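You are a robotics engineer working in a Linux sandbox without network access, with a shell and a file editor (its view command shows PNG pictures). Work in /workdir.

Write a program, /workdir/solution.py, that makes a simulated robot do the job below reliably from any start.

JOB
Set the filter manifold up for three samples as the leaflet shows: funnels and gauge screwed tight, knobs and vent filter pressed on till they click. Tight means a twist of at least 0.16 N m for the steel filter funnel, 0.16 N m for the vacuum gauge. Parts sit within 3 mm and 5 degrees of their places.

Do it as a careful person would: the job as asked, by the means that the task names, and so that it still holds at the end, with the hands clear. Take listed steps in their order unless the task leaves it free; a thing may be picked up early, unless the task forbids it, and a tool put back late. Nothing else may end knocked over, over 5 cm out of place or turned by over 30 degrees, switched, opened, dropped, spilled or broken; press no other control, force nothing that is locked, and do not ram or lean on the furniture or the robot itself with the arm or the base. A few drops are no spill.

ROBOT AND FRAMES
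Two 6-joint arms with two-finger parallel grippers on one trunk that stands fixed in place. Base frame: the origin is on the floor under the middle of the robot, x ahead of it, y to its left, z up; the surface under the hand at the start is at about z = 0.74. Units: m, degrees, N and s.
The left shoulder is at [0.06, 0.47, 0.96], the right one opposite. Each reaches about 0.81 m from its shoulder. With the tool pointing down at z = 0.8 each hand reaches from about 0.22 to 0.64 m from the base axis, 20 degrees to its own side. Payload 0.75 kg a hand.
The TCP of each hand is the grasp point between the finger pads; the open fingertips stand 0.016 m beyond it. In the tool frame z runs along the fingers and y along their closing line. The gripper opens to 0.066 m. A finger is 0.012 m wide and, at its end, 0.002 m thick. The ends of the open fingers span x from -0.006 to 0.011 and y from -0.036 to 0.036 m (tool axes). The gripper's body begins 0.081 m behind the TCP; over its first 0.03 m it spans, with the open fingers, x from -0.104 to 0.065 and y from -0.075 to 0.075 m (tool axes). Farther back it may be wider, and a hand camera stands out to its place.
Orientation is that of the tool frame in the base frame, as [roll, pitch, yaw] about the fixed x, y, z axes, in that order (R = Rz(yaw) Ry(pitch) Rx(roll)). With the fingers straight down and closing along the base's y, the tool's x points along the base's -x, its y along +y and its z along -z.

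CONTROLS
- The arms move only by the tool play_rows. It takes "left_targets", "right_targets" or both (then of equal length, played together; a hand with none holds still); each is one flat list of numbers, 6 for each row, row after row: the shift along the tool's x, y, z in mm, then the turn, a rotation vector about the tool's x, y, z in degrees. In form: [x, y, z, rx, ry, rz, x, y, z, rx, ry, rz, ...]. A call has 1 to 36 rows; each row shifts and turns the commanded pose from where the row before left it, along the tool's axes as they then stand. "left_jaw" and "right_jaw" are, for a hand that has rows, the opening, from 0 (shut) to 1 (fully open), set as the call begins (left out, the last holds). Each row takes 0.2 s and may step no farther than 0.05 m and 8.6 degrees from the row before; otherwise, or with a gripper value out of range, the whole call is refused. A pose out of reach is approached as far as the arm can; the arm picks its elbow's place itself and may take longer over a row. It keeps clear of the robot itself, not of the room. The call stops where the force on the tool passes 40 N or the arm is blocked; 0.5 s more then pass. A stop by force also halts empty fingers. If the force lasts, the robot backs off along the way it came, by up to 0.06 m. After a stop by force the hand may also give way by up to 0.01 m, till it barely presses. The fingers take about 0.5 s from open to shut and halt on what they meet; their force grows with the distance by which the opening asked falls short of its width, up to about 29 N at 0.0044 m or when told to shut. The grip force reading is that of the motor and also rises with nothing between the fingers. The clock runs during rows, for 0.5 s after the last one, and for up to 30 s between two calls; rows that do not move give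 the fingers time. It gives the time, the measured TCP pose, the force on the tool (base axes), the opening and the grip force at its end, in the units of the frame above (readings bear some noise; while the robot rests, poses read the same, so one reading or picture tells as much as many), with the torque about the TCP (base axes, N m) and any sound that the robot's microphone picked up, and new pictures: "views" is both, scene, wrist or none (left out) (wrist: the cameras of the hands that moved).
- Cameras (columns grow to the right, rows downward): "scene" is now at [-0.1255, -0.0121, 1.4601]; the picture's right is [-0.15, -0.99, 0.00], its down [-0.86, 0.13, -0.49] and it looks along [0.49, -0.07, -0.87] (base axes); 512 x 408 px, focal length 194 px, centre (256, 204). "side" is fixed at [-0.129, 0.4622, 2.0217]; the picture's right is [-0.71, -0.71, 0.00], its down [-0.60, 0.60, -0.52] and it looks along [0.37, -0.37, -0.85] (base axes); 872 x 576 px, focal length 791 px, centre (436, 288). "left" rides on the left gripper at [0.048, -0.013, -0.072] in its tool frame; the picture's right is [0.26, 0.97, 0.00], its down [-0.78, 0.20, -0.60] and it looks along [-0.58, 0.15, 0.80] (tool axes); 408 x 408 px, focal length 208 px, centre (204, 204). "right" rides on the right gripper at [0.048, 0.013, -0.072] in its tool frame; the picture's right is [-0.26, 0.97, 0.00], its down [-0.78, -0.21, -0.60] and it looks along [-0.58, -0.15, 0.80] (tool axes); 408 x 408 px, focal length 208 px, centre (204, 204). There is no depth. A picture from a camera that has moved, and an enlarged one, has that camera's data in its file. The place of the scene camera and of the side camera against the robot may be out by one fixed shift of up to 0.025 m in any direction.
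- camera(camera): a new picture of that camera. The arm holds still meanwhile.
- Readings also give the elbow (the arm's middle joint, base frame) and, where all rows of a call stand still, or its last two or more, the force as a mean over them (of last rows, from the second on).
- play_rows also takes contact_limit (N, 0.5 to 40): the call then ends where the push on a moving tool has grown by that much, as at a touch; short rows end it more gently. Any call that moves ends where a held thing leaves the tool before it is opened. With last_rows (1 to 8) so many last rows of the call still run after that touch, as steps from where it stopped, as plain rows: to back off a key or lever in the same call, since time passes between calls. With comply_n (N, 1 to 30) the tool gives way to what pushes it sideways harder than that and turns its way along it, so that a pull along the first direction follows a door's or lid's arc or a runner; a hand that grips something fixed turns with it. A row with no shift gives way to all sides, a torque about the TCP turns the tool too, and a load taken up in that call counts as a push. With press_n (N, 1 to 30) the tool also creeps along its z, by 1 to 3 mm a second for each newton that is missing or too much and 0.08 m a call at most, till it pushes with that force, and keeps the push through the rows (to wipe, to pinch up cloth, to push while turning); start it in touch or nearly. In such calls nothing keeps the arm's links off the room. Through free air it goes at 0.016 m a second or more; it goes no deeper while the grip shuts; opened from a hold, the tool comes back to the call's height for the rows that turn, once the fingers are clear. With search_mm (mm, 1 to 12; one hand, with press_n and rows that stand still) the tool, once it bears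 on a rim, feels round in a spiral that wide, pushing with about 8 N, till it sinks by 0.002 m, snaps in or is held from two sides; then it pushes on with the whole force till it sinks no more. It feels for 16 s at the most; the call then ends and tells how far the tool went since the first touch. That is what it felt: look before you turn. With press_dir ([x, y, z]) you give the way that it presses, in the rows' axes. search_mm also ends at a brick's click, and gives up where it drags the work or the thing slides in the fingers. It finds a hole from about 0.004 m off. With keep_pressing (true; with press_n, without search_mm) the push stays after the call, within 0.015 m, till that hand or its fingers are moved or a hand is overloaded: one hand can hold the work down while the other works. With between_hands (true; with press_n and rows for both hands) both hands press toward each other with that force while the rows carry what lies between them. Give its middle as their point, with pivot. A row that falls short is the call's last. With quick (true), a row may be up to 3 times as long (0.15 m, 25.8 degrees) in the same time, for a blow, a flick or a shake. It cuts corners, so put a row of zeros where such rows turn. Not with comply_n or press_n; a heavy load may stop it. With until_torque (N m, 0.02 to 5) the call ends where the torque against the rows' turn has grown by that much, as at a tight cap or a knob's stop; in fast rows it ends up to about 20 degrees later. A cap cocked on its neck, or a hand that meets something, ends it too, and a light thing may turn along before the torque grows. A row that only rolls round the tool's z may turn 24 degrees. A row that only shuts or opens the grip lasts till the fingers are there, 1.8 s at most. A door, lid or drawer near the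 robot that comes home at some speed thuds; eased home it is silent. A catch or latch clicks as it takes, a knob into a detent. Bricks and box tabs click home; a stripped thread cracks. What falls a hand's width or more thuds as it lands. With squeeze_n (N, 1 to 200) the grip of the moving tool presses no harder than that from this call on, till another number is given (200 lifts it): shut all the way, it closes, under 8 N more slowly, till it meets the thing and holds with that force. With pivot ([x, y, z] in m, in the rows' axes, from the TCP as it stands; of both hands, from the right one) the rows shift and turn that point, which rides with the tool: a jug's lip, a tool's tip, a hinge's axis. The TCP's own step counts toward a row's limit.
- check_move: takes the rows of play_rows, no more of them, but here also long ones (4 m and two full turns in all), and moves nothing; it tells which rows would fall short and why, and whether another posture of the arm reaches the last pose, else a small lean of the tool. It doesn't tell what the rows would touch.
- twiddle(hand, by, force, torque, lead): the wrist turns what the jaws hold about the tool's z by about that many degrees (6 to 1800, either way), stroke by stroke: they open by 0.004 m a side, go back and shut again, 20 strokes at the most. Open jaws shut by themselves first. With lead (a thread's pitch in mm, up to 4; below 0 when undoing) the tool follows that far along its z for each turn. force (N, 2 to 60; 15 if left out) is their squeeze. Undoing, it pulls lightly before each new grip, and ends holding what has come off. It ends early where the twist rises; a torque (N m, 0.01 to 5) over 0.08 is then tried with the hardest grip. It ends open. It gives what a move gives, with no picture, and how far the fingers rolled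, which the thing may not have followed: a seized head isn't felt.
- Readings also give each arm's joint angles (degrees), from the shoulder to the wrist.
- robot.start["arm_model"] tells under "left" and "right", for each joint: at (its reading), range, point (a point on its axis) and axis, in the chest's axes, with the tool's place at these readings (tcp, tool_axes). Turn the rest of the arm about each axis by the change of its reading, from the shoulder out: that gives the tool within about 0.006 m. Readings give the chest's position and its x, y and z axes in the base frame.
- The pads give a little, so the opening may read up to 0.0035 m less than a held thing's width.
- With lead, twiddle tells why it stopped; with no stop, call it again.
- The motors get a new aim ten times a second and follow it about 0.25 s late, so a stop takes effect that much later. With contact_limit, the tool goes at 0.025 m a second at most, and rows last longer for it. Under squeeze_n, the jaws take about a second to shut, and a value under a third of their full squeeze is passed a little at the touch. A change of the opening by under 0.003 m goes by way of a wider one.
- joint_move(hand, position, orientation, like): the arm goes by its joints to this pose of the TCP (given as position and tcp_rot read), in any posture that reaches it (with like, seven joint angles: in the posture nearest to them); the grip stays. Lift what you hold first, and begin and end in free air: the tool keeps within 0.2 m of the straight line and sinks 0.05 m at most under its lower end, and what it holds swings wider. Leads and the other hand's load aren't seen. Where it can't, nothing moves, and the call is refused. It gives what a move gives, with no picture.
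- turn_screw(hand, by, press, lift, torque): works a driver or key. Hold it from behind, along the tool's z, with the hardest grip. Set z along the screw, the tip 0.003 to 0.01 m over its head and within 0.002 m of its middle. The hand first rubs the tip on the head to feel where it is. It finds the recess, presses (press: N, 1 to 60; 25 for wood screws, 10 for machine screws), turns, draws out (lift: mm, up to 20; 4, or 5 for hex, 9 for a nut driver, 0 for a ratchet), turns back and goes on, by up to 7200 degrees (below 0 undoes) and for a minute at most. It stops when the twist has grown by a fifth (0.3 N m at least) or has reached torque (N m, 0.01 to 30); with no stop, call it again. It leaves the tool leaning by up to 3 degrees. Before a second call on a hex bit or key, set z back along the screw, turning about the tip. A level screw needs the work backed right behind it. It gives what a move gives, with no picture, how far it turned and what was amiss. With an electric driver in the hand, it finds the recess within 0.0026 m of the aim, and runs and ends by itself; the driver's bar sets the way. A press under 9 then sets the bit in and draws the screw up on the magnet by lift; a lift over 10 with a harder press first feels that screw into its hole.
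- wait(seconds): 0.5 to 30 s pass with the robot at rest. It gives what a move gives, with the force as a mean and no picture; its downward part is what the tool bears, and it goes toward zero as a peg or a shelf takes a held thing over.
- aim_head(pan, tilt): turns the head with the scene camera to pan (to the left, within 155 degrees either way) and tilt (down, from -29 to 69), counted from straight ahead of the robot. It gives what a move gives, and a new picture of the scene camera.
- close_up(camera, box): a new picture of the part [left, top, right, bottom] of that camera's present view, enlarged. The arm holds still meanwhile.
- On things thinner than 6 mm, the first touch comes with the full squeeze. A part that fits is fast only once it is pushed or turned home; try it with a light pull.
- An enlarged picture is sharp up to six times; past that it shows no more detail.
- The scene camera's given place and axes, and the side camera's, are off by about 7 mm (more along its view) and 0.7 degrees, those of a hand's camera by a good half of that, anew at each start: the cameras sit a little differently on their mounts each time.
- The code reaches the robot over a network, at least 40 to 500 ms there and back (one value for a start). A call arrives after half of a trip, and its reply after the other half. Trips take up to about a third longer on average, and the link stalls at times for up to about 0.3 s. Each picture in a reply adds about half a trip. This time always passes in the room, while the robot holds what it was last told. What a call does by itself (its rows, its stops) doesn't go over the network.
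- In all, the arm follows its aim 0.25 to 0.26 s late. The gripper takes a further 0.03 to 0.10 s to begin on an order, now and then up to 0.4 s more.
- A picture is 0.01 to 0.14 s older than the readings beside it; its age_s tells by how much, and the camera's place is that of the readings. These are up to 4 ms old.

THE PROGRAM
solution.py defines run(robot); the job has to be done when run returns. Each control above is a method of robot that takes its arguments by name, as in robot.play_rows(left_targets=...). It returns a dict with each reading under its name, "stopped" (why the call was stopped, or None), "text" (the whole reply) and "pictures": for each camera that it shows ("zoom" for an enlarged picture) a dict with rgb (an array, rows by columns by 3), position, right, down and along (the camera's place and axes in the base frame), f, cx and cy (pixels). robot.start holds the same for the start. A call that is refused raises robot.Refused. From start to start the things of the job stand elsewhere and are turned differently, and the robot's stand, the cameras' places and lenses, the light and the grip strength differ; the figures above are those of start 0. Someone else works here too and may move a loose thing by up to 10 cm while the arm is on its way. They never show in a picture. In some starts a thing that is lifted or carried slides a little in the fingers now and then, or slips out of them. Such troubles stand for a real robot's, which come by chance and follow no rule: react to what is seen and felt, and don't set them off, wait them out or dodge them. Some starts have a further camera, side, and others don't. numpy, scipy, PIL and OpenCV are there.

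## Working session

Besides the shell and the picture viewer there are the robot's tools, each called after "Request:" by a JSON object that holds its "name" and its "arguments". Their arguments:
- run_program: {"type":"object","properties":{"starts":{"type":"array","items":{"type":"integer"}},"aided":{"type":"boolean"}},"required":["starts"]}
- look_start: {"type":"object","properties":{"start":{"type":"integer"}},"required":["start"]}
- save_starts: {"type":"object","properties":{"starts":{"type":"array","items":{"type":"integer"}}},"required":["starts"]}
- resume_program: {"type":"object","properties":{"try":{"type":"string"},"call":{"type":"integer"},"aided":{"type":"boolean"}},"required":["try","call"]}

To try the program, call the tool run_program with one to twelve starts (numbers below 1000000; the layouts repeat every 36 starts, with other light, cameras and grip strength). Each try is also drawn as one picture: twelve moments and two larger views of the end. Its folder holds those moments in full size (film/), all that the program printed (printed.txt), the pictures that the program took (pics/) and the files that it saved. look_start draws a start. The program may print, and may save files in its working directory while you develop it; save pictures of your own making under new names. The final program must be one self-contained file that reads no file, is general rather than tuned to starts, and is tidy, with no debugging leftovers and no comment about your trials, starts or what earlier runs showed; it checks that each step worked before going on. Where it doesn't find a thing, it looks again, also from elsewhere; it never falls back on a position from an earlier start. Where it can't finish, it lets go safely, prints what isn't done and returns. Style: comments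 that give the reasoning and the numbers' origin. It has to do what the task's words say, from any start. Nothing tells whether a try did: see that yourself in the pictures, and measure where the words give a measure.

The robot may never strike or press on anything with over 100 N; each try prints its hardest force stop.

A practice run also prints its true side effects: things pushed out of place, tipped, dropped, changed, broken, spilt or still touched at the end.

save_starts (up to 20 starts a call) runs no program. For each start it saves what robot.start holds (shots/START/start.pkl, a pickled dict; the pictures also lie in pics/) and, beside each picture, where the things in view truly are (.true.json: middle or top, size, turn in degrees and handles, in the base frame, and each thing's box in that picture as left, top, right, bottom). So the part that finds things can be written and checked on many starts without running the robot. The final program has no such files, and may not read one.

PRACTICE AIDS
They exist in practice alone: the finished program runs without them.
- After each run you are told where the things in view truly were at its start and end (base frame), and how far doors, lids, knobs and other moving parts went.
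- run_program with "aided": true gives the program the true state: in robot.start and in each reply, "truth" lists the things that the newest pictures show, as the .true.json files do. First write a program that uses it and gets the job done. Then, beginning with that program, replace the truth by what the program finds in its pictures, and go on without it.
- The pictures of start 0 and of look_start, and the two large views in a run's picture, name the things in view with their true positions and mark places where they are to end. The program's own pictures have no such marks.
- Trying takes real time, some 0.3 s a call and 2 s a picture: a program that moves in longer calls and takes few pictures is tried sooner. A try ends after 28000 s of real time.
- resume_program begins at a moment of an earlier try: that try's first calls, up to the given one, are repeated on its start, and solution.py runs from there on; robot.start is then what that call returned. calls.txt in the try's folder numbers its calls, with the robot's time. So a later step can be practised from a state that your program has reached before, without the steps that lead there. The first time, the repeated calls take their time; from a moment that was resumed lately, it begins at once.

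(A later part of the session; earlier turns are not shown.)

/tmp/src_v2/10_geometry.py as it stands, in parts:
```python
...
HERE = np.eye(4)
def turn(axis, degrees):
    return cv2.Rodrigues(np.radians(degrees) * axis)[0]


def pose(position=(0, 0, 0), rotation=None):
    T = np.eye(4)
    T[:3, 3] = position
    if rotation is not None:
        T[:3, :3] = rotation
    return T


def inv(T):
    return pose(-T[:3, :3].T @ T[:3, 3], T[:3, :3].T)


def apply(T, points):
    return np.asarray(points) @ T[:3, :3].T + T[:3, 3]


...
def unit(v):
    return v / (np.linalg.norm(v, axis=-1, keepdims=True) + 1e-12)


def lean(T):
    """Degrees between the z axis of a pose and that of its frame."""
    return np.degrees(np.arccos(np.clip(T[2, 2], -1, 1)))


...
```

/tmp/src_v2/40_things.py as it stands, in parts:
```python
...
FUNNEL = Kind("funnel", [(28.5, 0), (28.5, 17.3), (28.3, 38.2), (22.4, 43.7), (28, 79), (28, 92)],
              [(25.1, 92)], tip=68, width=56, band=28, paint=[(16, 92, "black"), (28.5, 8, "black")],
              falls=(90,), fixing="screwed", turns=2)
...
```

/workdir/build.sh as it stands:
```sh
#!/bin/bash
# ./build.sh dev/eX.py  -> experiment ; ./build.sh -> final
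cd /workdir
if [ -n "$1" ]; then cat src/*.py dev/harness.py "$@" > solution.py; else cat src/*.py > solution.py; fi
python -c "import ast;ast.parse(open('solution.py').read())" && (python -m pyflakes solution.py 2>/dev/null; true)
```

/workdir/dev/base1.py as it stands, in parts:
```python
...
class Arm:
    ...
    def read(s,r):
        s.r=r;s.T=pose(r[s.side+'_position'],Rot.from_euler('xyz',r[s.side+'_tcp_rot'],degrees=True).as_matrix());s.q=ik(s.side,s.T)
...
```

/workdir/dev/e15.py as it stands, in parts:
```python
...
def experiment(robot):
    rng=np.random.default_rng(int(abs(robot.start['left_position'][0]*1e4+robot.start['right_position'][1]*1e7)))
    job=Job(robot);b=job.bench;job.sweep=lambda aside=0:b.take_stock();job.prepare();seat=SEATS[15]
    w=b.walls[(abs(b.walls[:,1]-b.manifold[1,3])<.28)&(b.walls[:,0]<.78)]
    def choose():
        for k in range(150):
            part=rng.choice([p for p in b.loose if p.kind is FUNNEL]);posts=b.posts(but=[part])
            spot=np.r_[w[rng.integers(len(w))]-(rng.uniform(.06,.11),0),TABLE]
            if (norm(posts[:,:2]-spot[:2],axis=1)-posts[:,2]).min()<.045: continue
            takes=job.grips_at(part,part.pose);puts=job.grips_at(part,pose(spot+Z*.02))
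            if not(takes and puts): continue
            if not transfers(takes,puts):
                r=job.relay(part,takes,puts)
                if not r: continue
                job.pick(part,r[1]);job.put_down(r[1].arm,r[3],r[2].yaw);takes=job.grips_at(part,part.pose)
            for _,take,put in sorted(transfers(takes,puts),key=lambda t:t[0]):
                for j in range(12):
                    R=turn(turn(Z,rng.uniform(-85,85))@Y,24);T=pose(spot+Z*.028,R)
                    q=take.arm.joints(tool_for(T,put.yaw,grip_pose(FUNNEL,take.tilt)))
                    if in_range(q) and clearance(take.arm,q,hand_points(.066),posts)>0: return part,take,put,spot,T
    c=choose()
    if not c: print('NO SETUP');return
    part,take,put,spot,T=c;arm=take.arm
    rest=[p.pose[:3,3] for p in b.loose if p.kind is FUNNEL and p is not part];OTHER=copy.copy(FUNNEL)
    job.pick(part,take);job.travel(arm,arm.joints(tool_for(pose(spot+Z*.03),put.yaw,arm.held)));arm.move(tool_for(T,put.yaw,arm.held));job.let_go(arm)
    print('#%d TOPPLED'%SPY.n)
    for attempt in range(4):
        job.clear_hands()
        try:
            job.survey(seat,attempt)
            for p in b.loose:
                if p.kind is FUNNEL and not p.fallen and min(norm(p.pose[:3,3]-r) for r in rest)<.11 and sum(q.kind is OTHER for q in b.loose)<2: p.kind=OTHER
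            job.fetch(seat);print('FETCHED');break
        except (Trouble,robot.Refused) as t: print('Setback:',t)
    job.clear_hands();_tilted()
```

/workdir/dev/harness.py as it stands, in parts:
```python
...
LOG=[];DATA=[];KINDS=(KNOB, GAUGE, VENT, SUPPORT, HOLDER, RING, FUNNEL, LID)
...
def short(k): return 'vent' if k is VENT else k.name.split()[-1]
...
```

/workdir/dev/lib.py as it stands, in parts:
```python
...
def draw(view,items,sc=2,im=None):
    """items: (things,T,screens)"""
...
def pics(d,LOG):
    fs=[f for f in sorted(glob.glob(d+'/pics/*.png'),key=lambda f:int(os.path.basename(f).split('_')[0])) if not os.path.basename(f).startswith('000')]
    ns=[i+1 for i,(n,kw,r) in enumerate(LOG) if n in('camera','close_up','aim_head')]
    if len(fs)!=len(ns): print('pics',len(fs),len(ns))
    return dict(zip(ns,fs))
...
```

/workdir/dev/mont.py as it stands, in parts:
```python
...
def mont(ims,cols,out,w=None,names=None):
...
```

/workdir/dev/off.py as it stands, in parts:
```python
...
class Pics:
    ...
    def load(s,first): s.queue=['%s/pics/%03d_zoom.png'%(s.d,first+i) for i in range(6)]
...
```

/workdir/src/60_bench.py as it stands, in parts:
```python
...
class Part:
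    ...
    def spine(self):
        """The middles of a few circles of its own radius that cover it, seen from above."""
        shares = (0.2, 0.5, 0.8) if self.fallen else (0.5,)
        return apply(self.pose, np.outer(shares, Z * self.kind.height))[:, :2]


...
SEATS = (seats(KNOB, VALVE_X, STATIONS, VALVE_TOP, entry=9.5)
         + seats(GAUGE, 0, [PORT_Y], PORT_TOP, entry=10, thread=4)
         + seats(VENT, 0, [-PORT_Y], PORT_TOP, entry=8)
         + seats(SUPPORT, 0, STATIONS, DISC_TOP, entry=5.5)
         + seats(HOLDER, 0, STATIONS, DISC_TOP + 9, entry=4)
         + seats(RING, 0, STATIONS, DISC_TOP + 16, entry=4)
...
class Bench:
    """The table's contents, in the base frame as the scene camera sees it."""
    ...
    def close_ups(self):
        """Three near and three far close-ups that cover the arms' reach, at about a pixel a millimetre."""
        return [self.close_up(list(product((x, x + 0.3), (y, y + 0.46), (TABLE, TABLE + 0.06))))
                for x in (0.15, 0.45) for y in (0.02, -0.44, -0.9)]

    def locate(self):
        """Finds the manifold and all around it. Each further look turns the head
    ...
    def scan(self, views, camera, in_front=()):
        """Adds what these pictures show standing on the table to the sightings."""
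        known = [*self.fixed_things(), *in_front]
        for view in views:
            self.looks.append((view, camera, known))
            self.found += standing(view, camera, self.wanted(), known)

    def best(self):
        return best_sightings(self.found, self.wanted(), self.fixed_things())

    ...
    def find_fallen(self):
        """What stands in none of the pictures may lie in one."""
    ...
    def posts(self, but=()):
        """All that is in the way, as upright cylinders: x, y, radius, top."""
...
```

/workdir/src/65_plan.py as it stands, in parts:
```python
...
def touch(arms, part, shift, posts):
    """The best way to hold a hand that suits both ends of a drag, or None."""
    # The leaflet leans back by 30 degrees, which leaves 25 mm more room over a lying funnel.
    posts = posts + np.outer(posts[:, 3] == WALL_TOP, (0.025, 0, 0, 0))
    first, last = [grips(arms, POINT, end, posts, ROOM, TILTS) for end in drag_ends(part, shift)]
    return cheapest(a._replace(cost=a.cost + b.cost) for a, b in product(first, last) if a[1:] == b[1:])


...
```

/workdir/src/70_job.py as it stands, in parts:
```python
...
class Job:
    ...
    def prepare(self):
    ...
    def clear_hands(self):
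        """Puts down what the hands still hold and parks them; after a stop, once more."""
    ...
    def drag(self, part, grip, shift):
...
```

```bash
cd /workdir; cat > d.sh <<'EOF'
#!/bin/bash
for d in /workdir/runs/$1_*; do echo "=== $(basename $d)"; grep -v '^$' $d/printed.txt | tr -s ' ' | sed 's/\[ /[/g;s/steel filter //' | grep -E "DRAG|MAKE|Setback|TOPPLED|FETCHED|DONE|SETUP|TILTED|CRASH|Error|FALLEN|STOP" | cut -c1-${2:-150} | head -${3:-22}; done
EOF
chmod +x d.sh; ./d.sh 039
```

```text
=== 039_start216
#30 TOPPLED
FETCHED
=== 039_start219
#25 TOPPLED
FETCHED
=== 039_start222
#26 TOPPLED
FETCHED
=== 039_start225
#38 TOPPLED
FETCHED
=== 039_start227
#40 TOPPLED
FETCHED
=== 039_start230
#46 TOPPLED
FETCHED
=== 039_start234
#26 TOPPLED
FETCHED
=== 039_start239
#24 TOPPLED
FETCHED
```

```bash
cd /workdir; python - <<'EOF'
s=open('dev/e15.py').read()
s=s.replace("R=turn(turn(Z,rng.uniform(-85,85))@Y,24)","R=turn(turn(Z,rng.choice([-1,1])*rng.uniform(50,140))@Y,52)")
s=s.replace("for j in range(12)","for j in range(30)")
s=s.replace("    print('#%d TOPPLED'%SPY.n)\n","""    job.clear_hands();b.looks,b.found=[],[];b.scan(b.close_ups(),b.camera);b.find_fallen()
    for p in [p for p in b.loose if p.kind is FUNNEL and p.fallen][:1]:
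        for k in range(5):
            a=unit(p.pose[:3,2]*(1,1,0))*FUNNEL.radius;shift=max((a,-a,np.cross(Z,a),-np.cross(Z,a)),key=lambda v:v[0])
            g=touch(job.arms,p,shift,b.posts(but=[p]))
            if not g or cdist(p.spine(),b.walls).min()<.04: break
            try: job.drag(p,g,shift)
            except Trouble as t: print('Setback in setup:',t);break
    print('#%d TOPPLED'%SPY.n)
""")
s=s.replace("job.prepare();seat=SEATS[15]","job.prepare();seat=SEATS[15];W=Counter(p.kind for p in b.loose);b.wanted=lambda:W.copy()")
open('dev/e15.py','w').write(s)
EOF
./build.sh dev/e15.py
```

```text
(no output)
```

Request:
{"name": "run_program", "arguments": {"starts": [216,219,222,225,227,239], "aided": true}}

```text
start 216: the program ran to its end; ended at 394 s after 116 calls; force stops 0; side effects: none; picture: runs/040_start216/film.png
truly, at the start (base frame, m): steel filter support middle [0.275, 0.211, 0.746], turned -34.0 degrees; green membrane holder middle [0.662, 0.197, 0.745], turned -72.0 degrees; red seal ring middle [0.367, -0.732, 0.745], turned 32.0 degrees; funnel lid middle [0.607, -0.482, 0.753], turned 47.0 degrees; steel filter support middle [0.481, 0.147, 0.746], turned 177.0 degrees; green membrane holder middle [0.4, 0.077, 0.745], turned 55.0 degrees; red seal ring middle [0.495, -0.544, 0.745], turned -91.0 degrees; funnel lid middle [0.405, -0.517, 0.753], turned -106.0 degrees; steel filter support middle [0.307, 0.084, 0.746], turned 161.0 degrees; green membrane holder middle [0.394, 0.323, 0.745], turned -69.0 degrees; red seal ring middle [0.311, -0.456, 0.745], turned -10.0 degrees; funnel lid middle [0.59, -0.621, 0.753], turned 6.0 degrees; steel filter funnel middle [0.572, 0.067, 0.786], turned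 -180.0 degrees; yellow valve knob middle [0.461, -0.697, 0.749], turned 86.0 degrees; steel filter funnel middle [0.57, -0.108, 0.786], turned -124.0 degrees; yellow valve knob middle [0.332, -0.374, 0.749], turned -93.0 degrees
truly, at the end (base frame, m): steel filter support middle [0.275, 0.211, 0.746], turned -34.0 degrees; green membrane holder middle [0.662, 0.197, 0.745], turned -72.0 degrees; red seal ring middle [0.367, -0.732, 0.745], turned 32.0 degrees; funnel lid middle [0.607, -0.482, 0.753], turned 47.0 degrees; steel filter support middle [0.481, 0.147, 0.746], turned 177.0 degrees; green membrane holder middle [0.4, 0.077, 0.745], turned 55.0 degrees; red seal ring middle [0.495, -0.544, 0.745], turned -91.0 degrees; funnel lid middle [0.405, -0.517, 0.753], turned -106.0 degrees; steel filter support middle [0.307, 0.084, 0.746], turned 161.0 degrees; green membrane holder middle [0.394, 0.323, 0.745], turned -69.0 degrees; red seal ring middle [0.311, -0.456, 0.745], turned -10.0 degrees; funnel lid middle [0.59, -0.621, 0.753], turned 6.0 degrees; steel filter funnel middle [0.394, -0.626, 0.786], turned -73.0 degrees; yellow valve knob middle [0.461, -0.697, 0.749], turned 86.0 degrees; steel filter funnel middle [0.57, -0.108, 0.786], turned -124.0 degrees; yellow valve knob middle [0.332, -0.374, 0.749], turned -93.0 degrees

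start 219: the program ran to its end; ended at 352 s after 114 calls; force stops 0; side effects: none; picture: runs/040_start219/film.png
truly, at the start (base frame, m): steel filter support middle [0.286, -0.119, 0.746], turned -68.0 degrees; green membrane holder middle [0.515, 0.178, 0.745], turned -1.0 degrees; red seal ring middle [0.291, -0.419, 0.745], turned 135.0 degrees; funnel lid middle [0.367, -0.594, 0.753], turned -17.0 degrees; steel filter support middle [0.35, 0.246, 0.746], turned 77.0 degrees; green membrane holder middle [0.312, 0.075, 0.745], turned -122.0 degrees; red seal ring middle [0.563, -0.593, 0.745], turned -139.0 degrees; funnel lid middle [0.562, -0.414, 0.753], turned 170.0 degrees; steel filter support middle [0.395, 0.056, 0.746], turned 20.0 degrees; green membrane holder middle [0.337, 0.333, 0.745], turned 71.0 degrees; red seal ring middle [0.281, -0.505, 0.745], turned 9.0 degrees; funnel lid middle [0.69, -0.496, 0.753], turned 65.0 degrees; steel filter funnel middle [0.567, -0.142, 0.786], turned -47.0 degrees; yellow valve knob middle [0.5, -0.499, 0.749], turned -128.0 degrees; steel filter funnel middle [0.567, 0.054, 0.786], turned -129.0 degrees; yellow valve knob middle [0.403, -0.758, 0.749], turned 103.0 degrees
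truly, at the end (base frame, m): steel filter support middle [0.286, -0.119, 0.746], turned -68.0 degrees; green membrane holder middle [0.515, 0.178, 0.745], turned -1.0 degrees; red seal ring middle [0.291, -0.419, 0.745], turned 135.0 degrees; funnel lid middle [0.367, -0.594, 0.753], turned -17.0 degrees; steel filter support middle [0.35, 0.246, 0.746], turned 77.0 degrees; green membrane holder middle [0.312, 0.075, 0.745], turned -122.0 degrees; red seal ring middle [0.563, -0.593, 0.745], turned -139.0 degrees; funnel lid middle [0.562, -0.414, 0.753], turned 170.0 degrees; steel filter support middle [0.395, 0.056, 0.746], turned 20.0 degrees; green membrane holder middle [0.337, 0.333, 0.745], turned 71.0 degrees; red seal ring middle [0.281, -0.505, 0.745], turned 9.0 degrees; funnel lid middle [0.69, -0.496, 0.753], turned 65.0 degrees; steel filter funnel middle [0.544, -0.3, 0.786], turned -7.0 degrees; yellow valve knob middle [0.5, -0.499, 0.749], turned -128.0 degrees; steel filter funnel middle [0.412, 0.16, 0.786], turned -130.0 degrees; yellow valve knob middle [0.403, -0.758, 0.749], turned 103.0 degrees

start 222: the program ran to its end; ended at 192 s after 70 calls; force stops 0; side effects: none; picture: runs/040_start222/film.png
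truly, at the start (base frame, m): steel filter support middle [0.319, 0.126, 0.746], turned 180.0 degrees; green membrane holder middle [0.249, 0.234, 0.745], turned 124.0 degrees; red seal ring middle [0.293, -0.765, 0.745], turned -141.0 degrees; funnel lid middle [0.503, -0.413, 0.753], turned 106.0 degrees; steel filter support middle [0.326, 0.041, 0.746], turned -58.0 degrees; green membrane holder middle [0.518, 0.057, 0.745], turned -93.0 degrees; red seal ring middle [0.546, -0.541, 0.745], turned 175.0 degrees; funnel lid middle [0.348, -0.681, 0.753], turned 58.0 degrees; steel filter support middle [0.243, 0.126, 0.746], turned 108.0 degrees; green membrane holder middle [0.418, 0.1, 0.745], turned -118.0 degrees; red seal ring middle [0.597, -0.668, 0.745], turned -161.0 degrees; funnel lid middle [0.361, -0.546, 0.753], turned -118.0 degrees; steel filter funnel middle [0.554, -0.043, 0.786], turned -85.0 degrees; yellow valve knob middle [0.191, -0.742, 0.749], turned -70.0 degrees; steel filter funnel middle [0.254, -0.149, 0.786], turned -30.0 degrees; yellow valve knob middle [0.216, -0.569, 0.749], turned 59.0 degrees
truly, at the end (base frame, m): steel filter support middle [0.319, 0.126, 0.746], turned 180.0 degrees; green membrane holder middle [0.249, 0.234, 0.745], turned 124.0 degrees; red seal ring middle [0.293, -0.765, 0.745], turned -141.0 degrees; funnel lid middle [0.503, -0.413, 0.753], turned 106.0 degrees; steel filter support middle [0.326, 0.041, 0.746], turned -58.0 degrees; green membrane holder middle [0.518, 0.057, 0.745], turned -93.0 degrees; red seal ring middle [0.546, -0.541, 0.745], turned 175.0 degrees; funnel lid middle [0.348, -0.681, 0.753], turned 58.0 degrees; steel filter support middle [0.243, 0.126, 0.746], turned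 108.0 degrees; green membrane holder middle [0.418, 0.1, 0.745], turned -118.0 degrees; red seal ring middle [0.597, -0.668, 0.745], turned -161.0 degrees; funnel lid middle [0.361, -0.546, 0.753], turned -118.0 degrees; steel filter funnel middle [0.497, -0.701, 0.786], turned 63.0 degrees; yellow valve knob middle [0.191, -0.742, 0.749], turned -70.0 degrees; steel filter funnel middle [0.254, -0.149, 0.786], turned -30.0 degrees; yellow valve knob middle [0.216, -0.569, 0.749], turned 59.0 degrees

start 225: the program ran to its end; ended at 523 s after 149 calls; force stops 0; side effects: none; picture: runs/040_start225/film.png
truly, at the start (base frame, m): steel filter support middle [0.573, -0.047, 0.746], turned -5.0 degrees; green membrane holder middle [0.279, -0.257, 0.745], turned 146.0 degrees; red seal ring middle [0.423, -0.691, 0.745], turned -63.0 degrees; funnel lid middle [0.566, -0.298, 0.753], turned -34.0 degrees; steel filter support middle [0.336, 0.154, 0.746], turned 72.0 degrees; green membrane holder middle [0.603, 0.089, 0.745], turned 6.0 degrees; red seal ring middle [0.684, -0.637, 0.745], turned 6.0 degrees; funnel lid middle [0.514, -0.543, 0.753], turned 174.0 degrees; steel filter support middle [0.269, 0.133, 0.746], turned -84.0 degrees; green membrane holder middle [0.525, 0.231, 0.745], turned 11.0 degrees; red seal ring middle [0.38, -0.517, 0.745], turned 20.0 degrees; funnel lid middle [0.434, -0.786, 0.753], turned 20.0 degrees; steel filter funnel middle [0.352, 0.038, 0.786], turned -91.0 degrees; yellow valve knob middle [0.269, -0.578, 0.749], turned 27.0 degrees; steel filter funnel middle [0.477, 0.113, 0.786], turned -6.0 degrees; yellow valve knob middle [0.354, -0.705, 0.749], turned 88.0 degrees
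truly, at the end (base frame, m): steel filter support middle [0.573, -0.047, 0.746], turned -5.0 degrees; green membrane holder middle [0.279, -0.257, 0.745], turned 146.0 degrees; red seal ring middle [0.423, -0.691, 0.745], turned -63.0 degrees; funnel lid middle [0.567, -0.298, 0.753], turned -35.0 degrees; steel filter support middle [0.336, 0.154, 0.746], turned 72.0 degrees; green membrane holder middle [0.603, 0.089, 0.745], turned 6.0 degrees; red seal ring middle [0.684, -0.637, 0.745], turned 6.0 degrees; funnel lid middle [0.514, -0.543, 0.753], turned 174.0 degrees; steel filter support middle [0.269, 0.133, 0.746], turned -84.0 degrees; green membrane holder middle [0.525, 0.231, 0.745], turned 11.0 degrees; red seal ring middle [0.38, -0.517, 0.745], turned 20.0 degrees; funnel lid middle [0.434, -0.786, 0.753], turned 20.0 degrees; steel filter funnel middle [0.352, 0.038, 0.786], turned -91.0 degrees; yellow valve knob middle [0.269, -0.578, 0.749], turned 27.0 degrees; steel filter funnel middle [0.477, 0.113, 0.786], turned -6.0 degrees; yellow valve knob middle [0.354, -0.705, 0.749], turned 88.0 degrees

start 227: the program ran to its end; ended at 652 s after 222 calls; force stops 0; side effects: none; picture: runs/040_start227/film.png
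truly, at the start (base frame, m): steel filter support middle [0.349, -0.074, 0.746], turned -22.0 degrees; green membrane holder middle [0.502, 0.129, 0.745], turned 17.0 degrees; red seal ring middle [0.544, -0.549, 0.745], turned -133.0 degrees; funnel lid middle [0.61, -0.378, 0.753], turned 117.0 degrees; steel filter support middle [0.362, 0.061, 0.746], turned -133.0 degrees; green membrane holder middle [0.661, 0.182, 0.745], turned -161.0 degrees; red seal ring middle [0.323, -0.451, 0.745], turned -52.0 degrees; funnel lid middle [0.402, -0.802, 0.753], turned -33.0 degrees; steel filter support middle [0.369, 0.181, 0.746], turned 30.0 degrees; green membrane holder middle [0.62, -0.06, 0.745], turned 118.0 degrees; red seal ring middle [0.337, -0.521, 0.745], turned -5.0 degrees; funnel lid middle [0.426, -0.609, 0.753], turned -113.0 degrees; steel filter funnel middle [0.458, 0.015, 0.786], turned -122.0 degrees; yellow valve knob middle [0.477, -0.758, 0.749], turned -38.0 degrees; steel filter funnel middle [0.588, 0.038, 0.786], turned -151.0 degrees; yellow valve knob middle [0.522, -0.683, 0.749], turned 176.0 degrees
truly, at the end (base frame, m): steel filter support middle [0.349, -0.074, 0.746], turned -22.0 degrees; green membrane holder middle [0.502, 0.129, 0.745], turned 17.0 degrees; red seal ring middle [0.544, -0.549, 0.745], turned -133.0 degrees; funnel lid middle [0.61, -0.378, 0.753], turned 117.0 degrees; steel filter support middle [0.362, 0.061, 0.746], turned -133.0 degrees; green membrane holder middle [0.661, 0.182, 0.745], turned -161.0 degrees; red seal ring middle [0.323, -0.451, 0.745], turned -52.0 degrees; funnel lid middle [0.402, -0.802, 0.753], turned -33.0 degrees; steel filter support middle [0.369, 0.181, 0.746],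 turned 30.0 degrees; green membrane holder middle [0.62, -0.06, 0.745], turned 118.0 degrees; red seal ring middle [0.337, -0.521, 0.745], turned -5.0 degrees; funnel lid middle [0.426, -0.609, 0.753], turned -113.0 degrees; steel filter funnel middle [0.458, 0.015, 0.786], turned -122.0 degrees; yellow valve knob middle [0.477, -0.758, 0.749], turned -38.0 degrees; steel filter funnel middle [0.588, 0.038, 0.786], turned -151.0 degrees; yellow valve knob middle [0.522, -0.683, 0.749], turned 176.0 degrees

start 239: the program ran to its end; ended at 229 s after 84 calls; force stops 0; side effects: none; picture: runs/040_start239/film.png
truly, at the start (base frame, m): steel filter support middle [0.521, 0.147, 0.746], turned -162.0 degrees; green membrane holder middle [0.342, 0.043, 0.745], turned -48.0 degrees; red seal ring middle [0.396, -0.498, 0.745], turned 127.0 degrees; funnel lid middle [0.52, -0.603, 0.753], turned 23.0 degrees; steel filter support middle [0.367, 0.338, 0.746], turned -160.0 degrees; green membrane holder middle [0.472, 0.072, 0.745], turned 97.0 degrees; red seal ring middle [0.326, -0.731, 0.745], turned -121.0 degrees; funnel lid middle [0.625, -0.331, 0.753], turned 9.0 degrees; steel filter support middle [0.63, 0.175, 0.746], turned 150.0 degrees; green membrane holder middle [0.521, 0.224, 0.745], turned 53.0 degrees; red seal ring middle [0.691, -0.43, 0.745], turned -177.0 degrees; funnel lid middle [0.621, -0.583, 0.753], turned -41.0 degrees; steel filter funnel middle [0.626, 0.292, 0.786], turned -48.0 degrees; yellow valve knob middle [0.32, -0.578, 0.749], turned -90.0 degrees; steel filter funnel middle [0.335, -0.114, 0.786], turned 102.0 degrees; yellow valve knob middle [0.371, -0.272, 0.749], turned -84.0 degrees
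truly, at the end (base frame, m): steel filter support middle [0.521, 0.147, 0.746], turned -162.0 degrees; green membrane holder middle [0.342, 0.043, 0.745], turned -48.0 degrees; red seal ring middle [0.396, -0.498, 0.745], turned 127.0 degrees; funnel lid middle [0.52, -0.603, 0.753], turned 23.0 degrees; steel filter support middle [0.367, 0.338, 0.746], turned -160.0 degrees; green membrane holder middle [0.472, 0.072, 0.745], turned 97.0 degrees; red seal ring middle [0.326, -0.731, 0.745], turned -121.0 degrees; funnel lid middle [0.625, -0.331, 0.753], turned 9.0 degrees; steel filter support middle [0.63, 0.175, 0.746], turned 150.0 degrees; green membrane holder middle [0.521, 0.224, 0.745], turned 53.0 degrees; red seal ring middle [0.691, -0.43, 0.745], turned -177.0 degrees; funnel lid middle [0.621, -0.583, 0.753], turned -41.0 degrees; steel filter funnel middle [0.55, -0.488, 0.786], turned -47.0 degrees; yellow valve knob middle [0.32, -0.578, 0.749], turned -90.0 degrees; steel filter funnel middle [0.335, -0.114, 0.786], turned 102.0 degrees; yellow valve knob middle [0.371, -0.272, 0.749], turned -84.0 degrees
```

```bash
cd /workdir; ./d.sh 040
```

```text
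=== 040_start216
#36 TOPPLED
 TILTED funnel [0.628, -0.354, 0.769] 91
Setback: no funnel is in sight and in reach
 TILTED funnel [0.628, -0.354, 0.769] 91
Setback: no funnel is in sight and in reach
 TILTED funnel [0.628, -0.354, 0.769] 91
Setback: no funnel is in sight and in reach
 TILTED funnel [0.628, -0.354, 0.769] 91
#75 t=265 DRAG funnel [647. -337. 768.4] [7. -99.7 -3.1] by [-28.4 -2. 0. ] right -33 -180 11.1
#81 DRAGGED to [626.5 -339.4 770. ] [8. -99.6 -4.1] F [[-1.1, 0.4, 2.4], [4.0, 1.6, -1.4], [0.4, -0.2, -2.9]]
#81 t=304 DRAG funnel [626.5 -339.4 770. ] [8. -99.6 -4.1] by [-28.4 -2.3 0. ] right -22 165 7.6
#87 DRAGGED to [600.4 -341.1 769.7] [8.4 -99.6 -3.5] F [[-0.8, -0.3, 2.8], [3.7, 1.1, -2.0], [-0.2, -0.4, -1.9]]
 FALLEN 92 -> 0
FETCHED
=== 040_start219
#35 TOPPLED
 TILTED funnel [0.537, 0.007, 0.769] 91
#44 t=142 DRAG funnel [528.5 8.2 768.4] [-67.4 73.8 -2.6] by [-19.2 21. 0. ] right 30 45 7.2
#50 DRAGGED to [530.2 11.9 768. ] [-70.3 71.1 -3.5] F [[-4.2, -4.3, 2.6], [-1.2, -1.2, 0.6], [1.1, 2.1, -1.7]]
#50 t=184 DRAG funnel [530.2 11.9 768. ] [-70.3 71.1 -3.5] by [-20. 20.3 0. ] right 30 45 7.7
#56 DRAGGED to [526. 15.4 768.2] [-69.9 71.4 -3.3] F [[-2.2, -3.8, 5.6], [-1.0, -0.4, 1.5], [0.4, 0.6, -1.2]]
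#56 t=195 MAKE ROOM funnel [559.8 55.5] -> [405. 162.3] left 22
 FALLEN 92 -> 90
 FALLEN 90 -> 0
FETCHED
=== 040_start222
#33 TOPPLED
FETCHED
=== 040_start225
#46 t=141 DRAG funnel [555.9 -374.7 767.8] [-53.3 84.6 -2.9] by [24.1 15.2 -0. ] right 0 75 3.2
Setback in setup: the funnel is not where it was
#52 TOPPLED
Setback: no funnel is in sight and in reach
#72 t=271 DRAG funnel [511.1 -415.7 767.1] [-68. 73.3 -1.9] by [20.9 19.4 0. ] right 0 -15 6.1
#78 DRAGGED to [529.1 -396.1 767.8] [-68.6 72.7 -4.1] F [[-1.3, -0.8, 10.6], [-2.5, -0.2, 3.6], [0.6, 0.8, -1.6]]
#78 t=316 DRAG funnel [529.1 -396.1 767.8] [-68.6 72.7 -4.1] by [-19.6 20.7 0. ] right 0 15 5.1
#84 DRAGGED to [524.9 -394.6 767.3] [-69.4 72. -2.4] F [[-1.5, -0.6, 8.6], [2.7, 0.1, -0.8], [-0.2, 0.5, -2.7]]
#84 t=329 DRAG funnel [524.9 -394.6 767.3] [-69.4 72. -2.4] by [-19.8 20.5 0. ] right 12 -30 5.5
#90 DRAGGED to [522.4 -391.5 767. ] [-69.5 71.9 -1.8] F [[-1.8, 0.1, 9.5], [3.8, -0.7, 0.7], [-0.3, -0.9, -1.9]]
#90 t=342 DRAG funnel [522.4 -391.5 767. ] [-69.5 71.9 -1.8] by [-19.8 20.5 0. ] right 0 15 4.7
#96 DRAGGED to [522. -389.7 767.4] [-69.9 71.2 -7.2] F [[-1.2, 0.6, 9.6], [3.6, 0.7, -0.7], [-0.2, 0.1, -2.1]]
#96 t=356 MAKE ROOM lid [548. -454.8] -> [555. -690.3] right 48
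Setback: the funnel lid is not where it was
 FALLEN 91 -> 90
 FALLEN 90 -> 0
FETCHED
=== 040_start227
#48 TOPPLED
#57 t=193 DRAG funnel [688.8 -409.1 767.5] [5.9 99.8 -2.9] by [-1.7 -28.4 0. ] right -22 -150 8.3
#64 DRAGGED to [686.4 -422.7 767.5] [4.9 99.8 -3.5] F [[-0.6, -0.8, 3.9], [-4.1, 2.2, 3.5], [-0.7, -0.8, -2.3]]
#64 t=230 DRAG funnel [686.4 -422.7 767.5] [4.9 99.8 -3.5] by [-1.4 -28.5 0. ] right -22 -135 7.2
#70 DRAGGED to [685.7 -424.6 767.4] [4.6 99.9 -2.9] F [[-0.7, -0.1, 4.1], [-4.1, 1.6, 2.3], [-0.1, -0.6, -1.2]]
#70 t=246 DRAG funnel [685.7 -424.6 767.4] [4.6 99.9 -2.9] by [-1.3 -28.5 0. ] right -22 -135 7.1
#76 DRAGGED to [685.3 -427.5 767.4] [4.3 99.9 -2.8] F [[-5.7, -0.6, 5.9], [-5.7, 1.4, 2.2], [0.6, 0.0, -2.1]]
#76 t=260 DRAG funnel [685.3 -427.5 767.4] [4.3 99.9 -2.8] by [-1.2 -28.5 0. ] right -22 -135 7.1
#82 DRAGGED to [685. -431. 767.5] [3.1 99.9 -3.3] F [[-1.7, -0.1, 4.9], [-5.2, 1.8, 3.1], [0.2, 0.4, -2.7]]
#82 t=275 DRAG funnel [685. -431. 767.5] [3.1 99.9 -3.3] by [-0.9 -28.5 0. ] right -22 -135 7.0
#88 DRAGGED to [685. -432.2 767.3] [3.4 99.9 -2.6] F [[0.0, -0.4, 4.7], [-5.8, 2.6, 2.7], [-0.2, -0.2, -2.1]]
#88 t=290 DRAG funnel [685. -432.2 767.3] [3.4 99.9 -2.6] by [-1. -28.5 0. ] right -22 -135 6.9
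#94 DRAGGED to [684.7 -433.3 767.5] [2.6 99.9 -2.7] F [[-3.2, -0.5, 5.5], [-0.3, 0.9, 2.1], [2.3, 0.7, -2.0]]
#94 t=305 DRAG funnel [684.7 -433.3 767.5] [2.6 99.9 -2.7] by [-0.7 -28.5 0. ] right -22 -135 6.8
#100 DRAGGED to [684.4 -436.4 767.4] [2.1 99.9 -2.6] F [[-1.9, 0.0, 4.3], [-1.6, 1.8, 2.8], [1.2, -0.4, -1.5]]
#100 t=319 DRAG funnel [684.4 -436.4 767.4] [2.1 99.9 -2.6] by [-0.6 -28.5 0. ] right -22 -135 6.7
#106 DRAGGED to [684.6 -439.8 767.4] [0.8 100. -2.5] F [[0.9, -0.2, 3.0], [-6.0, 1.7, 3.5], [0.3, 0.4, -2.3]]
#106 t=334 DRAG funnel [684.6 -439.8 767.4] [0.8 100. -2.5] by [-0.2 -28.5 0. ] right -22 -135 6.5
#112 DRAGGED to [684.2 -441.1 767.3] [0.6 100. -2.6] F [[0.8, -1.1, 4.0], [-5.3, 2.0, 1.6], [-0.1, 1.1, -1.8]]
#112 t=349 DRAG funnel [684.2 -441.1 767.3] [0.6 100. -2.6] by [-0.2 -28.5 0. ] right -22 -135 6.4
#118 DRAGGED to [684.1 -441.6 767.3] [1. 100. -2.7] F [[-1.2, -0.1, 2.8], [-6.3, 1.7, 1.6], [3.5, -0.1, -1.7]]
#118 t=363 DRAG funnel [684.1 -441.6 767.3] [1. 100. -2.7] by [-0.3 -28.5 0. ] right -22 -135 6.4
=== 040_start239
#48 TOPPLED
FETCHED
```

```bash
cd /workdir/dev; grep -h CLEAR ../runs/040_start216/printed.txt ../runs/040_start225/printed.txt | tr '\n' ' '; cat > t91.py <<'EOF'
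from t44 import *
def surveys(d):
    d='/workdir/runs/'+d;LOG,_=pickle.load(open(d+'/log.pkl','rb'));P=pics(d,LOG)
    z=[P[k] for k in sorted(P) if LOG[k-1][0]=='close_up'];sc=[P[k] for k in sorted(P) if LOG[k-1][0]=='aim_head']
    class R:
        aim_head=lambda **k:dict(pictures=dict(scene=pic(sc[0])))
        close_up=lambda **k:dict(pictures=dict(zoom=pic(z.pop(0))))
    b=Bench(R);b.locate();W=Counter(p.kind for p in b.loose);b.wanted=lambda:W.copy();return b,z
if __name__=='__main__':
  ims=[]
  for d,skip,n in (('040_start216',0,2),('040_start225',1,2)):
    b,z=surveys(d);del z[:6*skip]
    for k in range(n):
        V=b.close_ups();b.looks,b.found=[],[];b.scan(V,b.camera);b.find_fallen()
        S=sorted([s for s in b.found if lean(s.pose)>10 and s.kind is FUNNEL],key=lambda s:-s.score)[:2]
        print(d,k,[(round(s.score,2),(apply(s.pose,s.kind.middle)[:2]*1e3).round().tolist()) for s in S],[(short(s.kind),round(s.score,2)) for s in b.best() if s.score<.5],flush=True)
    ims+=[draw(v,[([(p.kind.shape,HERE)],inv(b.camera)@p.pose,[]) for p in S[:1]],1) for v in V[4:]]
  mont(ims,4,sys.argv[1],380)
EOF
(SRC=/tmp/src_v2 python t91.py /tmp/b.png > /tmp/o1 2>&1 & python t91.py /tmp/a.png > /tmp/o2 2>&1; wait); echo; echo old; sed 's/np.float64//g' /tmp/o1; echo new; sed 's/np.float64//g' /tmp/o2
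```

```text
old
040_start216 0 [((0.54), [647.0, -337.0]), ((0.53), [647.0, -337.0])] []
040_start216 1 [((0.52), [647.0, -337.0]), ((0.52), [646.0, -337.0])] []
040_start225 0 [((0.48), [511.0, -416.0]), ((0.46), [512.0, -416.0])] [('funnel', (0.48))]
040_start225 1 [((0.48), [511.0, -416.0]), ((0.48), [511.0, -416.0])] [('funnel', (0.48))]
new
040_start216 0 [((0.45), [647.0, -337.0]), ((0.23), [667.0, -311.0])] [('funnel', (0.45))]
040_start216 1 [((0.3), [646.0, -336.0]), ((0.24), [659.0, -314.0])] []
040_start225 0 [((0.48), [511.0, -416.0]), ((0.47), [511.0, -415.0])] [('funnel', (0.48))]
040_start225 1 [((0.49), [511.0, -415.0]), ((0.48), [511.0, -416.0])] [('funnel', (0.49))]
```

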